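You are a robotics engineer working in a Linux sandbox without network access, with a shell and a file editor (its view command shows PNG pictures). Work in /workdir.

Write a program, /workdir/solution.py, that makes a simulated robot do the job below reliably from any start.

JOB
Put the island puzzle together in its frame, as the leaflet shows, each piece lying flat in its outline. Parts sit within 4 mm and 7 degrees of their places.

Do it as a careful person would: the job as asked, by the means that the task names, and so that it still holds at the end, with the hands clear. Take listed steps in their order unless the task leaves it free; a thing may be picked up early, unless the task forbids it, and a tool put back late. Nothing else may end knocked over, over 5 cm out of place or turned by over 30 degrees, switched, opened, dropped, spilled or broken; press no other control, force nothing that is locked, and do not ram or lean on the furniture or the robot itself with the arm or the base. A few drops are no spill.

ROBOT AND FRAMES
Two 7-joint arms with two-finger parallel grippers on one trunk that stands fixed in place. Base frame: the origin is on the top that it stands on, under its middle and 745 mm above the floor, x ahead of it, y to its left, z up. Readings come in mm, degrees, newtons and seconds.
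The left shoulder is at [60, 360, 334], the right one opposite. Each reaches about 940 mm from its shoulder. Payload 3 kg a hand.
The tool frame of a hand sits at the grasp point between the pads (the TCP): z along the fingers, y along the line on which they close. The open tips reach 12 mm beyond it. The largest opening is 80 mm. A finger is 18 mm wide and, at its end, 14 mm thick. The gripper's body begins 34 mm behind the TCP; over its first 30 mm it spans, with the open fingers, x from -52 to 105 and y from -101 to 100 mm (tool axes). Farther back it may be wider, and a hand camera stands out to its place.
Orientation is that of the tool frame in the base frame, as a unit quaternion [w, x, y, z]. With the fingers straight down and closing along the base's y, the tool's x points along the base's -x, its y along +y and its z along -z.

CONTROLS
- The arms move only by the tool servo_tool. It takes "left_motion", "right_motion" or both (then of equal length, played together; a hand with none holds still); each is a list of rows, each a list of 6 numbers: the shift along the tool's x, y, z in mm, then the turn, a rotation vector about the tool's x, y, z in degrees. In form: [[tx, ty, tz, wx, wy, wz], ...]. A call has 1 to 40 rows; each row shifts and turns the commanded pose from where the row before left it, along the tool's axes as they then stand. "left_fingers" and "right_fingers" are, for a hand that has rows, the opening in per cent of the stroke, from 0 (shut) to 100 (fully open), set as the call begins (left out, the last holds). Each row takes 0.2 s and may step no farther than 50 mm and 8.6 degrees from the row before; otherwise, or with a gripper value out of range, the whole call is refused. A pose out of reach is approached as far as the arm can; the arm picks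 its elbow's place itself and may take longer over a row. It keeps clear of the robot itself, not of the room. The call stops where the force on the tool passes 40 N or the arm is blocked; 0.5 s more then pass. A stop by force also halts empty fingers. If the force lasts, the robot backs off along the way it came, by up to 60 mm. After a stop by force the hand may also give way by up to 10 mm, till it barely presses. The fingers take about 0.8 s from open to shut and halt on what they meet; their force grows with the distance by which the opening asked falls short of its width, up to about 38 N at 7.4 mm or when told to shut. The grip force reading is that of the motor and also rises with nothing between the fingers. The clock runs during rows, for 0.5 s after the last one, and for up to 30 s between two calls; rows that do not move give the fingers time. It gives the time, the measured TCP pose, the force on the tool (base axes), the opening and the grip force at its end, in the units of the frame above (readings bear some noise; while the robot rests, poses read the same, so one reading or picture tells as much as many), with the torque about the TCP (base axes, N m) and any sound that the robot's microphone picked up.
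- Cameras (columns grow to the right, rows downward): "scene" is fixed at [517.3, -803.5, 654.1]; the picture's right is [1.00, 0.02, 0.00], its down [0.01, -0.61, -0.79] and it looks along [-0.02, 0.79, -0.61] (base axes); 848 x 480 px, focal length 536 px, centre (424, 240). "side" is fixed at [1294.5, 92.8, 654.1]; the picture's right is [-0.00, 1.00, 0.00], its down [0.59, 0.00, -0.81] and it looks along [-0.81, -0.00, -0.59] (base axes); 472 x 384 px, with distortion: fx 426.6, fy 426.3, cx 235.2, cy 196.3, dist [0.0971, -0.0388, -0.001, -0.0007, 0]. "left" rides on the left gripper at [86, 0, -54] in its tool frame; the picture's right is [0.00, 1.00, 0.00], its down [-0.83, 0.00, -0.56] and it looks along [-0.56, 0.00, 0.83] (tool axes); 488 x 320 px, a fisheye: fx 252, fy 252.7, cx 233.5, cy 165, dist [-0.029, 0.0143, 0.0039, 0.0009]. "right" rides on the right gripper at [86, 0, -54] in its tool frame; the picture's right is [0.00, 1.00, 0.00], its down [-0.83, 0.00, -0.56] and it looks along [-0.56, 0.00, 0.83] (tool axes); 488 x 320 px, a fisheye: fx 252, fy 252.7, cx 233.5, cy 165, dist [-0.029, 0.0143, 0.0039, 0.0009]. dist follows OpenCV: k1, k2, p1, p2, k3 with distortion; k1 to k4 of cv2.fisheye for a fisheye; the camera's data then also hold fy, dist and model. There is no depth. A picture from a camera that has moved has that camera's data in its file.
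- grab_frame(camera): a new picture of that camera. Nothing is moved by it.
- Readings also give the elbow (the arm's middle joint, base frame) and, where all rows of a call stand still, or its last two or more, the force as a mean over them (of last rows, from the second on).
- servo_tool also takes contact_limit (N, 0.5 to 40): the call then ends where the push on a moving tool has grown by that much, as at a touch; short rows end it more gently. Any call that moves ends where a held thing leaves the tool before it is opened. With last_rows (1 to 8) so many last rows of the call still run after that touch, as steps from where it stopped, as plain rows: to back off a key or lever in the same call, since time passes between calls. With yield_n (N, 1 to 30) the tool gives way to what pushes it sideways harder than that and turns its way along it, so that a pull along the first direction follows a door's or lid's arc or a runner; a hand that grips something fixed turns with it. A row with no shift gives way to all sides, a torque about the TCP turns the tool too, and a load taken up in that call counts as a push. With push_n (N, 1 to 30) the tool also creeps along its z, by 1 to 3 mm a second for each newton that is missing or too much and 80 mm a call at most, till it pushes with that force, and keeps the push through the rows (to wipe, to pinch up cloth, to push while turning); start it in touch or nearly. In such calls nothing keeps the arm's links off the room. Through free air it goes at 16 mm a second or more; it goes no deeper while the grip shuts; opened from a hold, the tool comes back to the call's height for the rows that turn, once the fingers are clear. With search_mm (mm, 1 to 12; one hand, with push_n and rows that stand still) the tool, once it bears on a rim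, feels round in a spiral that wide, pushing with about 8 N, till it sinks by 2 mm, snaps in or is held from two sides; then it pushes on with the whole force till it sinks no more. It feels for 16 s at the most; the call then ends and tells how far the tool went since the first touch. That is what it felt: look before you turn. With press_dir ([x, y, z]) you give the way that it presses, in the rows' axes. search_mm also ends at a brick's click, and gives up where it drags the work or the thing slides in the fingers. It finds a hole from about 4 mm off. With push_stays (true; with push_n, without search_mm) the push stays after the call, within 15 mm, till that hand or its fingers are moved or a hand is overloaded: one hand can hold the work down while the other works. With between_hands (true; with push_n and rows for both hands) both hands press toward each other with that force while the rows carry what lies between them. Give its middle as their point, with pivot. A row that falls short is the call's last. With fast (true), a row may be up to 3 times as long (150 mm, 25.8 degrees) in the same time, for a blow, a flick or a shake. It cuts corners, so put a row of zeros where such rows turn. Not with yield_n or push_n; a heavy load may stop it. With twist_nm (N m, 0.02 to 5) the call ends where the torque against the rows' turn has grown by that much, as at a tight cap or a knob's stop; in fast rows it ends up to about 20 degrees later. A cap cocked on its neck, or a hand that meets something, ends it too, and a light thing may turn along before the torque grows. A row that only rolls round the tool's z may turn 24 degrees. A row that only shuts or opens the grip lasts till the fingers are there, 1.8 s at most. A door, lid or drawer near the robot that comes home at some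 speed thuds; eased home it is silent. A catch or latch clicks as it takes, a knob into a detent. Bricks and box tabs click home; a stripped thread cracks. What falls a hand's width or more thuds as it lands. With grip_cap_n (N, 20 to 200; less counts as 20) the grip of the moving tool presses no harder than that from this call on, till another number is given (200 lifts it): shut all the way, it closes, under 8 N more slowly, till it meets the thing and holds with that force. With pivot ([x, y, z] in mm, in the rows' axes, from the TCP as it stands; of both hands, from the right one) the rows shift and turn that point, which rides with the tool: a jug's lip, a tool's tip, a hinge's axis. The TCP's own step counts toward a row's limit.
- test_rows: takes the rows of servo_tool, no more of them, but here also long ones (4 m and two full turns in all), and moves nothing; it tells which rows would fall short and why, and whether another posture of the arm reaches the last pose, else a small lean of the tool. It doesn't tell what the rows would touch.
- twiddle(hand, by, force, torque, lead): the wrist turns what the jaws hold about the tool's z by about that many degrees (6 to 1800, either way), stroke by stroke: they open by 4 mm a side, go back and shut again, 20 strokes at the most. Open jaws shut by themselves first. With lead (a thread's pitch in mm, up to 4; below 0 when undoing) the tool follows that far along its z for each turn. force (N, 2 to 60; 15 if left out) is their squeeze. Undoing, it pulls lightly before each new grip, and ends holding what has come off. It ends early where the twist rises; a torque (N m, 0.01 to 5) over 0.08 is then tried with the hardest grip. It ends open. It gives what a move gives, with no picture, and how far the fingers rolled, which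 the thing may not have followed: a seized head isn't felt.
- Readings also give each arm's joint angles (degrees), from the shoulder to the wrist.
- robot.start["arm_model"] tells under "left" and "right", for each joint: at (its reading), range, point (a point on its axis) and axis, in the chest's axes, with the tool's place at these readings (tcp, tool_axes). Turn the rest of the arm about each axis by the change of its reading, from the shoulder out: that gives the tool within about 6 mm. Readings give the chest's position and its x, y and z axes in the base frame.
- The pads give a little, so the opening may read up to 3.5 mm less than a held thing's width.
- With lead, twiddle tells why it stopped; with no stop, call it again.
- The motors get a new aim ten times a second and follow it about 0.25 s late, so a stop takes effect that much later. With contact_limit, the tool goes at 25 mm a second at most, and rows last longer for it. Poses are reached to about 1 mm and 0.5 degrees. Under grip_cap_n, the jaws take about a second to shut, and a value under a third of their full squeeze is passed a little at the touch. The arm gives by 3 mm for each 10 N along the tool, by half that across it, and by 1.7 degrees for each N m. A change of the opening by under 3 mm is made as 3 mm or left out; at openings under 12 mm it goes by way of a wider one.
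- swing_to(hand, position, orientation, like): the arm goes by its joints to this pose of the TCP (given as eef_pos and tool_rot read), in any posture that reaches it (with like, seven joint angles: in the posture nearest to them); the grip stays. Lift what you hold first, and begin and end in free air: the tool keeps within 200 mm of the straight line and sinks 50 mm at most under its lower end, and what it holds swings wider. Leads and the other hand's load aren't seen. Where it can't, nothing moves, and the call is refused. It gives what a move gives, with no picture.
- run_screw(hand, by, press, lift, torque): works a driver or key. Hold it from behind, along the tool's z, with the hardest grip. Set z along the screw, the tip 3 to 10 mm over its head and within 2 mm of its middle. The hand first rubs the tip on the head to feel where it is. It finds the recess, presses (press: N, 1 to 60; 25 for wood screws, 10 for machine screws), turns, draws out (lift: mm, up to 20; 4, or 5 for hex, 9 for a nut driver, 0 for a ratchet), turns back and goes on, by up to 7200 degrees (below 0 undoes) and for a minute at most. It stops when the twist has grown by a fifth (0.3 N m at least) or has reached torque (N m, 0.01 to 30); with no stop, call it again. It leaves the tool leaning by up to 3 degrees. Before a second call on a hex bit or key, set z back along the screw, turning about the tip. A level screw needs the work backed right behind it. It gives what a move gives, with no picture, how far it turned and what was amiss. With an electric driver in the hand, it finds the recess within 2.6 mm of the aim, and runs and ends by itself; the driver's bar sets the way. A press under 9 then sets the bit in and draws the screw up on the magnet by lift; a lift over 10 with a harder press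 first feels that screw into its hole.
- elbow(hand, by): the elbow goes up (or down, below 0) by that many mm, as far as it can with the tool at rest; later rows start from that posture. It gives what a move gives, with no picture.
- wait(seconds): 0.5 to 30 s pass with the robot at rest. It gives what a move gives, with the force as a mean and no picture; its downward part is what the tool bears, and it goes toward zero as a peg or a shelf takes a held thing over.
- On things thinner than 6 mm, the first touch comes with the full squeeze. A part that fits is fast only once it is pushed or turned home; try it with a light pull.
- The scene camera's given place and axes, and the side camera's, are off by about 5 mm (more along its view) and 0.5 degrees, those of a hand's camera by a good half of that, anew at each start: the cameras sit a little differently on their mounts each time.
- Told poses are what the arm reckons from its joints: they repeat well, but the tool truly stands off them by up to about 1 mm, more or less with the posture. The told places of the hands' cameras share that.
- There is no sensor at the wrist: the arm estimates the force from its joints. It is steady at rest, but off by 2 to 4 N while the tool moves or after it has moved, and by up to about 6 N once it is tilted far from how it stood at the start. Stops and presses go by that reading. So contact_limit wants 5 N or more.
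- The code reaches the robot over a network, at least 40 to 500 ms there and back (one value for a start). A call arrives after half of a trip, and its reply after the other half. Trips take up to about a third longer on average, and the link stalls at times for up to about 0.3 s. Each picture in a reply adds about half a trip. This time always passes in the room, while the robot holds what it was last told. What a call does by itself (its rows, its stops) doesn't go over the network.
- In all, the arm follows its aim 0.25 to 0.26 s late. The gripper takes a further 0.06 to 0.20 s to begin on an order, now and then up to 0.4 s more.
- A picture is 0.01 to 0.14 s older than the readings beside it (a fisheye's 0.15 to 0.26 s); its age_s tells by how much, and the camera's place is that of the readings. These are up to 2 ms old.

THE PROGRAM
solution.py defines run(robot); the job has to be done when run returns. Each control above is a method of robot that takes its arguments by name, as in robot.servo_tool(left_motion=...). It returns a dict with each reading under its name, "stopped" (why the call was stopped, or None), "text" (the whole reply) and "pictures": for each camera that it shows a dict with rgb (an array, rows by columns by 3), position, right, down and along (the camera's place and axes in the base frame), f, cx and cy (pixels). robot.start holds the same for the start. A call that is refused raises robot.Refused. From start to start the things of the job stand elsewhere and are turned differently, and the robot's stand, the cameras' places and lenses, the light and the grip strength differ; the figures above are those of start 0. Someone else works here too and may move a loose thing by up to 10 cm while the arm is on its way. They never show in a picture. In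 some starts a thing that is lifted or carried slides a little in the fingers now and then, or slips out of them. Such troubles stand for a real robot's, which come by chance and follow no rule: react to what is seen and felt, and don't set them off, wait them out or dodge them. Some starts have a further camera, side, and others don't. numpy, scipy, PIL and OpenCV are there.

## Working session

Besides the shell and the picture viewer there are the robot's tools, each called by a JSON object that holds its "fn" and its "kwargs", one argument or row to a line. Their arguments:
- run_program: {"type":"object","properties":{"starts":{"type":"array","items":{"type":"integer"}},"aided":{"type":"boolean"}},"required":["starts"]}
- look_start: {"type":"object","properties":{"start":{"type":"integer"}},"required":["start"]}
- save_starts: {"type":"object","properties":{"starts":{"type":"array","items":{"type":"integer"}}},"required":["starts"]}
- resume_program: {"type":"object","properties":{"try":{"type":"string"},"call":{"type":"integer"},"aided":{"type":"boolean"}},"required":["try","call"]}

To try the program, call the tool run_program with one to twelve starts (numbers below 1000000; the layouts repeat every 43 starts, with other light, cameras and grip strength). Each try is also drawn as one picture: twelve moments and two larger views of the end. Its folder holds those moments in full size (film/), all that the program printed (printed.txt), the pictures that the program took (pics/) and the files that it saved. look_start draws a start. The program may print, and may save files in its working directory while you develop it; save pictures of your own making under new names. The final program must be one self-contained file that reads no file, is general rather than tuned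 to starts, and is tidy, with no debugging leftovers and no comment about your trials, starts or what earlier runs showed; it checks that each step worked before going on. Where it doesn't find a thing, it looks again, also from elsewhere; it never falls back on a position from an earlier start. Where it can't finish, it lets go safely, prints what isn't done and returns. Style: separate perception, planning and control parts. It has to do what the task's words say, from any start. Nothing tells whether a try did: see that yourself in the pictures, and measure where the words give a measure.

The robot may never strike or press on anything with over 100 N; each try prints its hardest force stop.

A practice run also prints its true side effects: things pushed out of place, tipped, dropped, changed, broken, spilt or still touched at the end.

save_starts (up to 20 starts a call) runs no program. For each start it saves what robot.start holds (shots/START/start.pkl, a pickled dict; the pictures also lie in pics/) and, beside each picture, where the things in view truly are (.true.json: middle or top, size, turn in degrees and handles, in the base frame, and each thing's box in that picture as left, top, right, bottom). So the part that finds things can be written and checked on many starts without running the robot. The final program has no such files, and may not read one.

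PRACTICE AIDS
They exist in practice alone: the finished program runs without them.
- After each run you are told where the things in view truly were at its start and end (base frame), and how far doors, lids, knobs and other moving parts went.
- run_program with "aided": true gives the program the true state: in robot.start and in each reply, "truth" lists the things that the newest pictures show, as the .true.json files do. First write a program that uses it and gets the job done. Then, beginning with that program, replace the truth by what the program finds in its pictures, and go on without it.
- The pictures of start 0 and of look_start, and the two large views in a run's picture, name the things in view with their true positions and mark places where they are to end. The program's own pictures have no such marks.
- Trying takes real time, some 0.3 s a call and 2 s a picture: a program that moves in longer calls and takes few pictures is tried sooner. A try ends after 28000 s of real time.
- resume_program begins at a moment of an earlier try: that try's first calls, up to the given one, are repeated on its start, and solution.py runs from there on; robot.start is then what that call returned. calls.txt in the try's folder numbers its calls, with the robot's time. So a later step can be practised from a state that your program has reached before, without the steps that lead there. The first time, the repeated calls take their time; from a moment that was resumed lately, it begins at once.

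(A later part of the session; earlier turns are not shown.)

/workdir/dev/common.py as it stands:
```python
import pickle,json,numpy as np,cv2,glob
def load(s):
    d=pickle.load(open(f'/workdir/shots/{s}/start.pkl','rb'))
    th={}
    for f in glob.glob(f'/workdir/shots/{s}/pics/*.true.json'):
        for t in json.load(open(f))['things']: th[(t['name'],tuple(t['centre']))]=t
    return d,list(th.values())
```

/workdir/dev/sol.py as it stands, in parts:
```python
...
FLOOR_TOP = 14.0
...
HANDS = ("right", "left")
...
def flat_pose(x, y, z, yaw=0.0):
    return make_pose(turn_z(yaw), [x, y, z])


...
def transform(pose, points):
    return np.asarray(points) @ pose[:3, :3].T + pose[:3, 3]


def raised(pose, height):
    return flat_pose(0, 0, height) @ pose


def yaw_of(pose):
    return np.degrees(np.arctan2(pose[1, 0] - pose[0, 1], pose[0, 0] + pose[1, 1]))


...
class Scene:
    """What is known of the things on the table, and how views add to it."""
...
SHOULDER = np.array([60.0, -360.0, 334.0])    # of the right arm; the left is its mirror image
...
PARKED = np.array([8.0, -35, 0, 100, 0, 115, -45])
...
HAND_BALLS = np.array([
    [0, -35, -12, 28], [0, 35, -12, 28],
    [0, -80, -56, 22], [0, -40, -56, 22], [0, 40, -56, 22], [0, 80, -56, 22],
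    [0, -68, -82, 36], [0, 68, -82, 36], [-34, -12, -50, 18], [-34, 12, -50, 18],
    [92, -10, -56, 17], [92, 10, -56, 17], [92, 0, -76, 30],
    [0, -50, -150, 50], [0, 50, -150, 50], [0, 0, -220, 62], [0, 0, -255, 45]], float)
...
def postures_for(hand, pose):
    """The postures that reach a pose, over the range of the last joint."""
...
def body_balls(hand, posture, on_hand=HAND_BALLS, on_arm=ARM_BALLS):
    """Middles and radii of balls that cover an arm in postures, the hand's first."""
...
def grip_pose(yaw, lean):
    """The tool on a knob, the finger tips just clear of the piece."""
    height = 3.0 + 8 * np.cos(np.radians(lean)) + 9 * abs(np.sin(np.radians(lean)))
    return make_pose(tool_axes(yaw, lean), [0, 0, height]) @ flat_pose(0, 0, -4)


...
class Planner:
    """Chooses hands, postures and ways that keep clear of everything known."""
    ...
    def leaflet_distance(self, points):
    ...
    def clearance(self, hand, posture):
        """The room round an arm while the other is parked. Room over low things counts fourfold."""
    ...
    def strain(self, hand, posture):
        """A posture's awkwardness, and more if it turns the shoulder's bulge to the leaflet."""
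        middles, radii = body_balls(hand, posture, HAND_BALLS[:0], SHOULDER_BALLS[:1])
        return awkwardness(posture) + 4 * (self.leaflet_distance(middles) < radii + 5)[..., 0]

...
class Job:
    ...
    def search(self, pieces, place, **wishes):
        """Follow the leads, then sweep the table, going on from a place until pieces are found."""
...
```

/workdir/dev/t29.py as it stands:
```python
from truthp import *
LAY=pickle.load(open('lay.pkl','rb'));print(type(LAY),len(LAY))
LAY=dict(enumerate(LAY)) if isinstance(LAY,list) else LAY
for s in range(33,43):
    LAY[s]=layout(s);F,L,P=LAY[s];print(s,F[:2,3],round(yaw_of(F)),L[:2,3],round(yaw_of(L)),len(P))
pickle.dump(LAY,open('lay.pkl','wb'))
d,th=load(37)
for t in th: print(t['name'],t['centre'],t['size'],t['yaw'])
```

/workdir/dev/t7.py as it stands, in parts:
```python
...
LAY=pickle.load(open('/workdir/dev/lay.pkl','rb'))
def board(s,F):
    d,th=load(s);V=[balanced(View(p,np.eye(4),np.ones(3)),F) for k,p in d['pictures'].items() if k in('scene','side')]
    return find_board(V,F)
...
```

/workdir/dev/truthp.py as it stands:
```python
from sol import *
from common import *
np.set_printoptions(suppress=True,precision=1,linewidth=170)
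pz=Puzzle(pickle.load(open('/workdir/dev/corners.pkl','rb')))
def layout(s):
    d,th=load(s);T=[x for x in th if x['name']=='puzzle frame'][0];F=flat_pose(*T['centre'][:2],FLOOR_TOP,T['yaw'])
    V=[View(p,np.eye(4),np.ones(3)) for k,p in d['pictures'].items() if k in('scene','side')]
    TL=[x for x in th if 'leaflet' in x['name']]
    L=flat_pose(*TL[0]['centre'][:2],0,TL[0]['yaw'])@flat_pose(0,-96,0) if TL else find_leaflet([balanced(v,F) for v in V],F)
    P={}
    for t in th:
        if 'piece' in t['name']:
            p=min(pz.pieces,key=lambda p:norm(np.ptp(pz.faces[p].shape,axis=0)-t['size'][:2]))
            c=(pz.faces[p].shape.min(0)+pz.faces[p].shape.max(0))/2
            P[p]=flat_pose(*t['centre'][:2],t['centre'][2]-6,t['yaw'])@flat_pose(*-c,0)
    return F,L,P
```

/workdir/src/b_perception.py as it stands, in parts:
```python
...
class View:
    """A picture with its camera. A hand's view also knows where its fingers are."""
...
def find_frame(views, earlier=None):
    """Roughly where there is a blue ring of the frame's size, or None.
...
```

```bash
cd /workdir/dev && export OMP_NUM_THREADS=1 OPENBLAS_NUM_THREADS=1 && python3 - <<'E'
import re
s=open('truthp.py').read()
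s=s.replace("""T=[x for x in th if x['name']=='puzzle frame'][0];F=flat_pose(*T['centre'][:2],FLOOR_TOP,T['yaw'])
    V=[View(p,np.eye(4),np.ones(3)) for k,p in d['pictures'].items() if k in('scene','side')]
""","""T=[x for x in th if x['name']=='puzzle frame']
    V=[View(p,np.eye(4),np.ones(3)) for k,p in d['pictures'].items() if k in('scene','side')]
    F=flat_pose(*T[0]['centre'][:2],FLOOR_TOP,T[0]['yaw']) if T else find_frame(V)
""")
open('truthp.py','w').write(s)
E
python3 t29.py; time python3 t7.py 37 35; sed -n 255,335p ../src/b_perception.py; sed -n 598,725p ../src/b_perception.py
```

```text
<class 'dict'> 33
33 [ 540. -120.] 90 [333.9 -21. ] 78 13
34 [ 540. -120.] 90 [317.5 -92.3] 84 13
35 [438.  28.] 45 [352.9 170.1] 45 13
36 [ 540. -120.] 90 [313. -53.] 92 13
37 [509.  28.] 45 [286.7 112.4] 34 13
38 [540.  80.] 90 [315.8  51.3] 86 13
39 [498. 106.] 45 [332.7 227.5] 40 13
40 [540. -20.] 90 [333.5  44.8] 98 13
41 [540. -20.] 90 [308.7   1.9] 75 13
42 [474.  64.] 45 [295.1 150.4] 35 13
puzzle piece [597.0, 230.0, 23.0] [61.0, 61.0, 28.0] 25.0
puzzle piece [333.0, -359.0, 23.0] [69.0, 52.0, 28.0] 14.0
puzzle piece [308.0, -58.0, 23.0] [71.0, 70.0, 28.0] 69.0
puzzle piece [779.0, 204.0, 23.0] [67.0, 58.0, 28.0] 140.0
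puzzle piece [465.0, -210.0, 23.0] [61.0, 70.0, 28.0] -9.0
puzzle piece [363.0, -231.0, 23.0] [71.0, 72.0, 28.0] 88.0
puzzle piece [691.0, 251.0, 23.0] [66.0, 74.0, 28.0] 71.0
puzzle piece [920.0, 229.0, 21.0] [56.0, 76.0, 28.0] 12.0
puzzle piece [189.0, -176.0, 23.0] [44.0, 70.0, 28.0] 93.0
puzzle piece [795.0, 312.0, 23.0] [68.0, 59.0, 28.0] 108.0
puzzle piece [282.0, -156.0, 23.0] [66.0, 71.0, 28.0] 117.0
puzzle piece [224.0, -308.0, 20.0] [69.0, 61.0, 28.0] -132.0
puzzle piece [744.0, 77.0, 23.0] [64.0, 66.0, 28.0] 53.0
puzzle frame [509.0, 28.0, 15.0] [276.0, 216.0, 12.0] 45.0
red work board [527.0, 11.0, 5.0] [850.0, 320.0, 9.0] 45.0
island puzzle leaflet [233.0, 192.0, 133.0] [420.0, 193.0, 265.0] 34.0
start 37 costs [1, 1, 2, 1, 10, 1, 3, 2, 3, 1, 1, 1] tmax 8.8
   8 [ 220.2 -305.8   14. ] [169, 685] n952 i0 left c9.9 lean-10 [ 35.  54.  47.  97. -41.  43. -35.] R2 back1 
   9 [922.4 228.7  15. ] [1044, 872] NONE
start 35 costs [3, 1, 3, 2, 13, 1, 3, 5, 2, 8, 4, 2, 2, 2, 2] tmax 6.5
   8 [ 183.5 -297.9   17. ] [138, 669] n106 i0 left c13.5 lean51 [64. 54.  5. 77. 42. 79. 46.] R2 back1 [ 313. -117.   17.]
   5 [ 257.1 -402.4   15. ] [202, 788] n710 i0 left c7.6 lean35 [53. 62. 25. 68. 17. 48. 88.] R2 back1 [ 363. -187.   17.]

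def whiteness(view):
    least, most = view.colour.min(2), view.colour.max(2)
    return np.clip((least / (most + 1) - 0.6) / 0.15, 0, 1) * np.clip((least - 50) / 40, 0, 1)


def find_frame(views, earlier=None):
    """Roughly where there is a blue ring of the frame's size, or None.

    It has to lie near an earlier pose, or else to surround a yellowish floor.
    """
    pitch = 4.0
    region = (TABLE_MIDDLE, TABLE_HALF) if earlier is None else (earlier[:2, 3], (340, 340))
    table = at_height(grid(*region, pitch), FLOOR_TOP + RIM_HEIGHT / 2)
    blue, yellow = merged(views, table, blueness), merged(views, table, yellowness)
    patch = grid((0, 0), (202, 202), pitch)
    best_score, best = 0.7 if earlier is None else 0.4, None
    for yaw in np.arange(-90.0, 90.0, 3.0) + (45 if earlier is None else yaw_of(earlier)):
        out = outside_by(rectangle(FRAME_INNER), patch @ turn_z(yaw)[:2, :2])
        ring, floor, beyond = (out > 0) & (out < 18), (out > -20) & (out < 0), abs(out - 28) < 8
        score = cv2.filter2D(blue, -1, ring / ring.sum() - beyond / beyond.sum())
        if earlier is None:
            score += cv2.filter2D(yellow, -1, floor / floor.sum() - ring / ring.sum())
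        if score.max() > best_score:
            x, y, _ = table.reshape(-1, 3)[score.argmax()]
            best_score, best = score.max(), flat_pose(x, y, FLOOR_TOP, yaw)
    return best


def find_leaflet(views, frame):
    """Where a white sheet of the leaflet's size stands facing the frame, or None."""
    share = np.linspace(0.04, 0.96, 10)[:, None]
    right, up = np.array([1.0, 0, 0]), unit(LEAFLET_SLOPE)
    foot, side = (2 * share - 1) * LEAFLET_HALF_WIDTH * right, share * LEAFLET_SLOPE
    rim = np.concatenate([foot, foot + LEAFLET_SLOPE, side - LEAFLET_HALF_WIDTH * right,
                          side + LEAFLET_HALF_WIDTH * right])
    outward = np.repeat([-up, up, -right, right], len(share), 0)
    images = [whiteness(view) for view in views]

    def best_of(places, yaw, band):
        probes = np.stack([rim - band * outward, rim + band * outward]) @ turn_z(yaw).T
        probes = probes[:, None] + at_height(places, 0.0)[:, None]
        total, count = 0.0, 0.5 * len(rim)
        for view, image in zip(views, images):
            seen, (inner, outer) = view.sees(probes).all(0), view.sample(image, probes)
            total, count = total + (seen * inner * (1.2 - outer)).sum(1), count + seen.sum(1)
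        score = total / count
        return score.max(), tuple(places[score.argmax()]), yaw

    behind = grid((0, 260), (240, 150), 14.0).reshape(-1, 2)
    score, place, yaw = max(best_of(frame[:2, 3] + behind @ turn_z(yaw)[:2, :2].T, yaw, 14.0)
                            for yaw in np.arange(0.0, 360.0, 5.0))
    places = grid(place, (24, 24), 4.0).reshape(-1, 2)
    _, place, yaw = max(best_of(places, yaw + turn, 8.0) for turn in np.arange(-6.0, 6.1, 1.5))
    return flat_pose(*place, 0.0, yaw) if score > 0.45 else None


def behind_leaflet(view, leaflet, points):
    """Which points the leaflet hides, with a margin."""
    up = unit(LEAFLET_SLOPE)
    sheet = leaflet @ make_pose(np.c_[[1, 0, 0], up, np.cross([1, 0, 0], up)],
                                LEAFLET_SLOPE / 2 - [0, 20, 0])
    outline = rectangle(np.array([LEAFLET_HALF_WIDTH, norm(LEAFLET_SLOPE) / 2]) + 15)
    beyond = transform(inv(sheet), points)[..., 2] * view.eye_in(sheet)[2] < 0
    return beyond & view.hidden_by(outline, sheet, points)


def find_board(views, frame):
    """The outline of the red board round the frame, as far as it is seen."""
    table = at_height(grid(TABLE_MIDDLE, TABLE_HALF, 4.0), BOARD_TOP)
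    red = ndimage.binary_opening(merged(views, table, redness) > 0.6, iterations=2)
    under = outside_by(rectangle(FRAME_OUTER), transform(inv(frame), table)) < 15
    parts, _ = ndimage.label(red | under)
    board = table[parts == parts[under].max()][:, :2].astype(np.float32)
    return cv2.convexHull(board, clockwise=False)[:, 0].astype(float)


def balanced(view, frame):
    """The view with such gains that the frame's empty floor has its proper colour."""
    floor = transform(frame, at_height(grid((0, 0), FRAME_INNER - 20, 8.0), 0.0))
    seen = view.sees(floor) & (view.sample(yellowness(view), floor) > 0.7)

# ---- Keeping track of it all ---------------------------------------------------------

class Scene:
    """What is known of the things on the table, and how views add to it."""

    LEVEL = BOARD_TOP + THICKNESS

    def __init__(self):
        self.frame = self.leaflet = self.board = self.puzzle = None
        self.loose = {}     # piece: its pose
        self.placed = {}    # piece: its offset from its place
        self.lost = {}      # piece: the place where it was last
        self.leads = []     # places where something like a piece was glimpsed

    def lose(self, piece, pose):
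        self.loose.pop(piece, None)
        self.placed.pop(piece, None)
        self.lost[piece] = pose[:2, 3]

    def settle(self, piece, offset):
        del self.loose[piece]
        self.placed[piece] = offset

    def poses(self, but=None):
        poses = {piece: self.frame @ self.puzzle.seat(piece, offset)
                 for piece, offset in self.placed.items()}
        return {piece: pose for piece, pose in {**poses, **self.loose}.items() if piece != but}

    def knobs(self, but=None):
        return np.reshape([transform(pose, [0, 0, KNOB_HEIGHT - KNOB_RADIUS])
                           for pose in self.poses(but).values()], (-1, 3))

    def relief(self, but=None):
        """Points along the upper edges of the frame, the pieces and their knobs."""
        if self.puzzle is None:
            return np.zeros((1, 3))
        knob = KNOB_RADIUS * turn_z(np.arange(0.0, 360.0, 60.0))[..., 0] + [0, 0, KNOB_HEIGHT]
        points = [transform(self.frame, Edges.around(rectangle(size), RIM_HEIGHT).points[::3])
                  for size in (FRAME_INNER, FRAME_OUTER)]
        points += [transform(pose, np.r_[self.puzzle.faces[piece].border.points[::3], knob])
                   for piece, pose in self.poses(but).items()]
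        return np.concatenate(points)

    def print_map(self, view, places):
        """From 1 where places show a loose piece's print to -1 where not; 0 if that is unknown."""
        points = at_height(places, self.LEVEL)
        local = transform(inv(self.frame), points)
        on_frame = outside_by(rectangle(FRAME_OUTER), local) < 4
        known = view.sees(points) & ~behind_leaflet(view, self.leaflet, points)
        known &= ~on_frame | (outside_by(rectangle(FRAME_INNER), local) < -4)
        for piece in self.placed:
            known &= outside_by(self.puzzle.footprint(piece), local) > 4
        paint = view.sample(view.paint / view.light, points)
        return known * np.clip((paint - np.where(on_frame, 0.24, 0.09)) / 0.05, -1, 1)

    def spots(self, view):
        """Places where a view shows print of about a piece's size with some sea or meadow in it."""
        pitch = 3.0
        table = grid(TABLE_MIDDLE, TABLE_HALF, pitch)
        white, vivid = (view.sample(feature(view), at_height(table, self.LEVEL))
                        for feature in (whiteness, vividness))
        printed = self.print_map(view, table) > 0
        cores = ndimage.binary_opening(printed & (white < 1) & (vivid > 0.5))
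        cores = without_specks(cores, 60 / pitch ** 2)
        patches = printed & ndimage.binary_dilation(cores, iterations=int(21 / pitch))
        patches &= ~without_specks(patches, 16000 / pitch ** 2)
        density = ndimage.gaussian_filter(patches.astype(float), 18 / pitch)
        peaks = density == ndimage.maximum_filter(density, int(50 / pitch))
        spots = table[peaks & (density > 0.25)]
        return list(spots[outside_by(self.board, spots) < 200])

    def recognise(self, view, spot):
        """The fits (piece, Fit) of the loose pieces whose shapes are likeliest at a spot."""
        places = grid(spot, *Face.PATCH)
        spectrum = fft.rfft2(self.print_map(view, places).astype(np.float32))
        near = norm(places - spot, axis=-1) < 28
        guesses = []
        for piece in set(self.puzzle.pieces) - set(self.placed):
            scores = fft.irfft2(self.puzzle.faces[piece].spectra * spectrum)[:, near]
            best = scores.max(1)
            for i in np.flatnonzero(best == ndimage.maximum_filter1d(best, 7, mode="wrap")):
                x, y = places[near][scores[i].argmax()]
                guesses.append((best[i], piece, flat_pose(x, y, self.LEVEL, Face.YAWS[i])))
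        guesses = sorted(guesses, key=lambda guess: -guess[0])[:10]
        return [(piece, self.puzzle.faces[piece].fit(view, pose)) for _, piece, pose in guesses]

    def enter(self, view, piece, pose):
        """Enter a loose piece, more exactly if it lies flat on the floor, board or table."""
        levels = THICKNESS + np.array([BOARD_TOP, 0.0])
        if outside_by(rectangle(FRAME_OUTER), (inv(self.frame) @ pose)[:3, 3]) < 0:
            levels = THICKNESS + np.array([FLOOR_TOP])
        elif outside_by(self.board, pose[:3, 3]) < -30:
            levels = levels[:1]
        heights = pose[2, 3] - levels
        if heights.max() < 1 or (tilt_of(pose) < 2.5 and abs(heights).min() < 3):
            face, flat = self.puzzle.faces[piece], levelled(pose, levels[abs(heights).argmin()])
            pose = face.fit(view, flat, (3, 3, 0.2, 0.2, 0.2, 3), (6, 4, 3, 2)).pose
        self.loose[piece] = pose

    def note_pieces(self, view):
        """Enter the loose pieces that a view shows beyond doubt, and the rest as leads."""
        self.leads = [lead for lead in self.leads if not view.shows_well(np.r_[lead, self.LEVEL])]
        found = {}
        for spot in self.spots(view):
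            self.leads.append(spot)
            if not view.shows_well(np.r_[spot, self.LEVEL]):
                continue
            fits = self.recognise(view, spot)
            piece, fit = max(fits, key=lambda fit: fit[1].support)
            rival = max([other.support for name, other in fits
                         if name != piece or not is_near(other.pose, fit.pose, 20, 25)], default=0)
            if fit.seen > 0.9 and fit.support > max(0.65, rival + 0.06, found.get(piece, 0)):
                found[piece] = fit.support
                self.leads[-1] = self.loose.get(piece, fit.pose)[:2, 3]
                self.loose = {other: pose for other, pose in self.loose.items()
                              if norm((pose - fit.pose)[:2, 3]) > 15}
                self.enter(view, piece, fit.pose)

    def note_lost(self, view, piece):
        """Enter a lost piece if a view shows it, by its shape or else by its print."""
        self.note_pieces(view)
        face = self.puzzle.faces[piece]
        if piece not in self.loose and face.is_learnt:
            fit = face.seek(view, self.lost[piece], self.knobs())
            if fit.support > 0.4 and face.likeness(view, fit.pose) > 0.65:
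                self.enter(view, piece, fit.pose)

real	1m7.031s
user	1m36.154s
sys	0m0.779s
```

```bash
cd /workdir/dev && export OMP_NUM_THREADS=1 OPENBLAS_NUM_THREADS=1 && ls ../runs/016_start37/pics | head -50 | tr '\n' ' '; cat ../runs/016_start37/pics/$(ls ../runs/016_start37/pics | grep left.json | head -1); cat > t30.py <<'E'
from truthp import *
from t7 import board,LAY
F,L,P=LAY[37];B=board(37,F);S=Scene();S.puzzle=pz;S.frame=F;S.leaflet=L;S.board=B;S.loose={9:P[9]}
pl=Planner({h:PARKED for h in HANDS},S,9)
print('leaflet top ends',transform(L,[[-210,136,265],[210,136,265]]))
st=P[9]
for h in (55,0):
  for lean in (27,35,43,51,59):
    for yaw in (-30,-15,0,15):
        pose=raised(st,h)@flat_pose(0,0,0,-yaw_of(st))@grip_pose(yaw+180,lean)
        Q=postures_for('left',pose)
        if not len(Q): continue
        m,r=body_balls('left',Q);ld=(pl.leaflet_distance(m)-r);c=pl.clearance('left',Q);s=pl.strain('left',Q)
        i=c.argmax()
        print(h,lean,yaw,len(Q),'clear',c[i].round(),'leaf',ld[i].min().round(),ld[i].argmin()-len(HAND_BALLS),'strain',s[i].round(1),s.min().round(1),Q[i].round())
E
python3 t30.py
```

```text
000_left.json 000_left.png 000_right.json 000_right.png 000_scene.json 000_scene.png 000_side.json 000_side.png 008_scene.json 008_scene.png 009_side.json 009_side.png 013_left.json 013_left.png 020_right.json 020_right.png 023_right.json 023_right.png 027_right.json 027_right.png 031_right.json 031_right.png 039_left.json 039_left.png 043_left.json 043_left.png 047_left.json 047_left.png 050_left.json 050_left.png 054_left.json 054_left.png 058_left.json 058_left.png 066_right.json 066_right.png 070_right.json 070_right.png 078_left.json 078_left.png 082_left.json 082_left.png 089_left.json 089_left.png 092_left.json 092_left.png 094_left.json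 094_left.png 096_left.json 096_left.png {"position": [470.4, 376.0, 321.7], "right": [0.0005, 1.0, -0.0016], "down": [0.827, 0.0004, 0.5622], "along": [0.5622, -0.0016, -0.8271], "f": 252.0, "cx": 233.5, "cy": 165.0, "fy": 252.7, "dist": [-0.029, 0.0143, 0.0039, 0.0009], "model": "fisheye", "age_s": 0.233}leaflet top ends [[ 36.5 107.7 265. ]
 [384.7 342.6 265. ]]
55 27 -30 5 clear -7.0 leaf -7.0 6 strain 3.0 2.9 [  -3.   75.   22.   44.  -13.   38. -203.]
55 27 -15 13 clear 18.0 leaf 18.0 6 strain 2.5 0.7 [  18.   73.  -19.   48.   31.   36. -200.]
55 27 0 18 clear 19.0 leaf 19.0 7 strain 5.1 0.7 [-158.  -75.  154.   47.   27.   35. -179.]
55 27 15 17 clear 11.0 leaf 11.0 6 strain 1.8 1.4 [  21.   77.  -26.   43.   16.   39. -155.]
55 35 -30 9 clear 16.0 leaf 16.0 6 strain 2.1 1.8 [  -9.   73.   29.   55.  -17.   24. -203.]
55 35 -15 15 clear 30.0 leaf 30.0 6 strain 1.8 0.2 [  14.   69.   -8.   58.   26.   20. -203.]
55 35 0 25 clear 36.0 leaf 36.0 6 strain 0.6 0.1 [  22.   71.  -21.   58.   23.   20. -179.]
55 35 15 27 clear 32.0 leaf 32.0 6 strain 0.4 0.3 [  21.   71.  -20.   55.    1.   25. -146.]
55 43 -30 13 clear 31.0 leaf 31.0 6 strain 2.3 1.6 [ 18.  70. -15.  56.  67.  24. 112.]
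55 43 -15 17 clear 26.0 leaf 26.0 6 strain 0.4 0.2 [  -2.   69.   14.   63.  -19.    6. -179.]
55 43 0 34 clear 36.0 leaf 36.0 6 strain 0.8 0.2 [  26.   73.  -25.   61.   38.   10. -188.]
55 43 15 38 clear 38.0 leaf 38.0 7 strain 0.5 0.5 [  21.   70.  -21.   61.  -15.   14. -131.]
55 51 -30 29 clear 29.0 leaf 29.0 7 strain 1.7 0.8 [ 27.  73. -32.  57. 102.  29.  94.]
55 51 -15 26 clear 26.0 leaf 26.0 7 strain 4.8 0.3 [-148.  -78.  142.   56.  101.   17.  112.]
55 51 0 43 clear 31.0 leaf 31.0 6 strain 0.5 0.3 [  16.   70.  -16.   65.  -18.   -4. -143.]
55 51 15 55 clear 35.0 leaf 35.0 7 strain 0.9 0.6 [  18.   70.  -19.   60.  -49.   11. -101.]
55 59 -30 39 clear 34.0 leaf 34.0 7 strain 5.2 1.1 [-157.  -71.  155.   57.  115.   27.   76.]
55 59 -15 74 clear 24.0 leaf 24.0 7 strain 2.2 0.6 [ 30.  77. -34.  52. 123.  14.  88.]
55 59 0 91 clear 22.0 leaf 22.0 6 strain 3.2 0.6 [ -23.   86.   58.   58. -137.   26.  -98.]
55 59 15 71 clear 28.0 leaf 28.0 7 strain 1.2 1.0 [ 21.  72. -25.  57. -71.   9. -74.]
0 27 -15 11 clear -37.0 leaf -37.0 6 strain 4.0 2.1 [  18.   85.  -27.   35.   40.   38. -200.]
0 27 0 12 clear -33.0 leaf -33.0 6 strain 3.9 2.2 [  22.   87.  -35.   35.   38.   38. -179.]
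0 35 -30 4 clear -16.0 leaf -16.0 6 strain 3.0 3.0 [ -10.   85.   37.   46.  -31.   26. -200.]
0 35 -15 14 clear -15.0 leaf -15.0 6 strain 2.2 0.6 [  -9.   83.   33.   47.  -46.   23. -170.]
0 35 0 24 clear -8.0 leaf -8.0 6 strain 4.7 0.6 [-154.  -83.  147.   48.   43.   23. -185.]
0 35 15 23 clear -10.0 leaf -10.0 7 strain 2.5 1.3 [  27.   85.  -37.   45.   28.   27. -155.]
0 43 -30 7 clear -16.0 leaf -16.0 7 strain 2.7 2.6 [ -13.   85.   39.   52.  -30.   14. -203.]
0 43 -15 16 clear -11.0 leaf -11.0 7 strain 1.1 0.3 [  -5.   80.   21.   53.  -36.    8. -170.]
0 43 0 32 clear -7.0 leaf -7.0 6 strain 2.4 0.2 [  30.   86.  -37.   50.   58.   13. -194.]
0 43 15 30 clear -2.0 leaf -2.0 6 strain 3.6 0.8 [-152.  -83.  145.   52.   16.   14. -146.]
0 51 -30 16 clear -4.0 leaf -4.0 7 strain 5.3 1.4 [-154.  -83.  145.   48.  107.   29.   94.]
0 51 -15 19 clear -18.0 leaf -18.0 6 strain 0.7 0.5 [  -1.   81.   14.   55.  -24.   -5. -176.]
0 51 0 41 clear -19.0 leaf -19.0 6 strain 1.5 0.4 [   6.   80.   -3.   48.  -61.    2. -113.]
0 51 15 43 clear -1.0 leaf -1.0 7 strain 1.1 1.0 [  27.   82.  -35.   55.  -12.    5. -119.]
0 59 -30 25 clear -10.0 leaf -7.0 6 strain 2.6 1.9 [ 23.  81. -28.  49. 121.  28.  76.]
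0 59 -15 47 clear -19.0 leaf -19.0 6 strain 4.3 1.2 [ 29.  88. -39.  42. 128.  13.  91.]
0 59 0 83 clear -24.0 leaf -24.0 7 strain 4.8 1.2 [ -20.   94.   59.   48. -141.   23.  -98.]
0 59 15 48 clear -10.0 leaf -9.0 6 strain 2.0 1.9 [ 21.  81. -30.  49. -65.   9. -74.]
```

```bash
cd /workdir/dev && export OMP_NUM_THREADS=1 OPENBLAS_NUM_THREADS=1 && cat > t31.py <<'E'
from truthp import *
LAY=pickle.load(open('lay.pkl','rb'))
import re
for f in sorted(glob.glob('/workdir/runs/01[0-5]_*/views.pkl')):
    s=int(re.search(r'start(\d+)',f)[1]);L=pickle.load(open(f,'rb'))['leaflet'];T=LAY[s%43][1]
    c=[[-210,136,265],[210,136,265]]
    print(s,s%43,round(yaw_of(LAY[s%43][0])),(transform(inv(T)@L,c)-c)[:,:2].ravel(),end=' | ')
print()
for s,(F,L,P) in LAY.items():
    r=np.array([[norm(p[:2,3]-SHOULDER[:2]*[1,k]) for k in(1,-1)] for p in P.values()]).min(1)
    l=inv(F)@L
    print(s,F[:2,3],round(yaw_of(F)),'leaf',l[:2,3].round(),round(yaw_of(l)),'r',np.sort(r)[[0,1,-2,-1]].round())
E
python3 t31.py
```

```text
10 10 45 [ -4.5 -14.8  -4.7  -0.1] | 2 2 45 [ 1.4 -4.   1.4 -0.3] | 27 27 45 [-1.2 18.1 -1.2 14.4] | 30 30 45 [3.7 4.  3.7 0.3] | 32 32 45 [ 1.5 -0.1  1.4  3.6] | 8 8 45 [-12.3  16.4 -12.4  23.8] | 32 32 45 [ 1.5 -0.1  1.4  3.6] | 4 4 45 [ 4.  21.5  3.8  6.8] | 44 1 90 [-10.1 -14.7 -10.3  -3.7] | 51 8 45 [ 3.8  4.9  3.8 12.2] | 61 18 90 [ 5.1 -3.5  5.1 -3.5] | 67 24 45 [-0.7  4.  -0.7  4. ] | 141 12 45 [ 9.8 12.6  9.8  5.3] | 188 16 45 [-16.1  21.2 -16.1  13.8] | 234 19 45 [-4.9  9.1 -4.9 12.7] | 265 7 90 [  5.8 -12.7   5.8 -12.7] | 310 9 90 [-1.8  2.2 -1.8  2.2] | 355 11 90 [ -1.4  -3.4  -1.6 -14.4] | 4 4 45 [ 3.  27.   2.7 12.4] | 400 13 45 [-2.6 11.8 -2.7  0.8] | 44 1 90 [-10.1 -14.7 -10.3  -3.7] | 61 18 90 [ 5.1 -3.5  5.1 -3.5] | 75 32 45 [-1.7 -3.9 -1.7 -3.9]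 | 92 6 45 [-9.3  7.2 -9.4 14.5] | 487 14 90 [ 1.8 -2.2  1.8 -2.2] | 531 15 90 [-11.6  14.6 -11.6  18.3] | 576 17 90 [-9.1  4.4 -9.1  0.8] | 622 20 90 [ 9.8 33.9  9.7 22.9] | 666 21 90 [ 2.5 -7.6  2.5 -0.2] | 710 22 90 [10.8 -4.9 10.8 -4.9] | 754 23 90 [ 3.4 -5.2  3.4 -5.2] | 798 24 45 [-4.1 -1.6 -4.3  9.4] | 842 25 90 [9.  4.  9.  7.7] | 886 26 45 [-1.  10.8 -1.  14.5] | 931 28 90 [12.4  2.  12.2 -9. ] | 975 29 90 [ 3.9 25.8  3.9 29.5] | 1034 2 45 [0.3 1.5 0.2 5.2] | 1106 31 90 [-0.9  0.2 -0.9 -3.5] | 1142 24 45 [-1.5  4.1 -1.6 15.1] | 1178 17 90 [-5.2  4.  -5.2  0.3] | 1216 12 45 [4.2 4.3 4.2 8. ] | 1248 1 90 [-10.4 -10.7 -10.5   0.3] | 1292 2 45 [-3.6 -3.7 -3.9 10.9] | 1395 19 45 [-5.5  3.5 -5.5  7.1] | 1426 7 90 [-3.7 -8.8 -3.7 -8.8] | 
0 [438.  28.] 45 leaf [ 30. 187.] 5 r [157. 194. 703. 752.]
1 [ 490. -170.] 90 leaf [ 86. 188.] -3 r [347. 391. 647. 671.]
2 [509.  99.] 45 leaf [ 95. 200.] -12 r [194. 287. 775. 818.]
3 [540. -20.] 90 leaf [  9. 237.] 15 r [398. 420. 628. 638.]
4 [509.  28.] 45 leaf [-82. 223.] -11 r [273. 302. 769. 852.]
5 [ 540. -120.] 90 leaf [ 95. 191.] -7 r [399. 417. 672. 676.]
6 [509.  28.] 45 leaf [ 44. 197.] -11 r [203. 260. 742. 832.]
7 [540. -20.] 90 leaf [-16. 217.] 7 r [323. 416. 636. 683.]
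8 [509.  28.] 45 leaf [ 49. 201.] -3 r [140. 226. 773. 812.]
9 [540. -20.] 90 leaf [ 19. 195.] 5 r [342. 367. 638. 719.]
10 [509.  28.] 45 leaf [-22. 238.] -7 r [247. 279. 747. 797.]
11 [540. -20.] 90 leaf [ 30. 244.] 19 r [399. 420. 648. 679.]
12 [544.  64.] 45 leaf [ 61. 226.] -9 r [263. 270. 763. 838.]
13 [509.  28.] 45 leaf [-99. 184.] 0 r [201. 237. 742. 764.]
14 [ 540. -120.] 90 leaf [ 17. 209.] 5 r [399. 417. 672. 687.]
15 [540.  80.] 90 leaf [-52. 228.] -17 r [353. 385. 657. 751.]
16 [474.  64.] 45 leaf [-68. 225.] -4 r [168. 239. 697. 725.]
17 [540. -20.] 90 leaf [ 25. 216.] 7 r [399. 420. 638. 661.]
18 [540. -20.] 90 leaf [-100.  227.] -5 r [398. 420. 638. 686.]
19 [509.  28.] 45 leaf [-30. 231.] 6 r [169. 229. 742. 787.]
20 [540. -20.] 90 leaf [ 54. 197.] -2 r [352. 373. 638. 709.]
21 [ 540. -120.] 90 leaf [ 54. 227.] 2 r [350. 351. 661. 683.]
22 [ 540. -120.] 90 leaf [ 43. 231.] 5 r [399. 417. 672. 680.]
23 [ 540. -120.] 90 leaf [ 21. 213.] 7 r [339. 385. 674. 694.]
24 [509.  28.] 45 leaf [  5. 231.] 0 r [176. 226. 802. 843.]
25 [540. -20.] 90 leaf [ 24. 202.] -3 r [378. 399. 641. 713.]
26 [474.  64.] 45 leaf [-92. 210.] -4 r [235. 239. 697. 797.]
27 [474.  -7.] 45 leaf [105. 208.] -11 r [176. 186. 725. 812.]
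28 [540. -20.] 90 leaf [-28. 238.] -15 r [347. 420. 638. 704.]
29 [ 490. -170.] 90 leaf [ 90. 176.] -3 r [347. 391. 651. 667.]
30 [509.  28.] 45 leaf [-54. 233.] -6 r [155. 223. 745. 821.]
31 [540. -20.] 90 leaf [ 22. 170.] 4 r [421. 434. 682. 714.]
32 [438.  28.] 45 leaf [ 12. 178.] -2 r [155. 194. 694. 779.]
33 [ 540. -120.] 90 leaf [ 99. 206.] -12 r [381. 399. 657. 672.]
34 [ 540. -120.] 90 leaf [ 28. 223.] -7 r [366. 399. 672. 697.]
35 [438.  28.] 45 leaf [ 40. 161.] 0 r [138. 202. 708. 777.]
36 [ 540. -120.] 90 leaf [ 67. 227.] 1 r [399. 417. 625. 672.]
37 [509.  28.] 45 leaf [-98. 217.] -11 r [169. 226. 742. 872.]
38 [540.  80.] 90 leaf [-29. 224.] -4 r [371. 384. 636. 689.]
39 [498. 106.] 45 leaf [-31. 203.] -5 r [180. 304. 757. 826.]
40 [540. -20.] 90 leaf [ 65. 206.] 9 r [291. 434. 659. 667.]
41 [540. -20.] 90 leaf [ 22. 231.] -15 r [360. 365. 638. 739.]
42 [474.  64.] 45 leaf [-65. 188.] -10 r [189. 217. 753. 803.]
```

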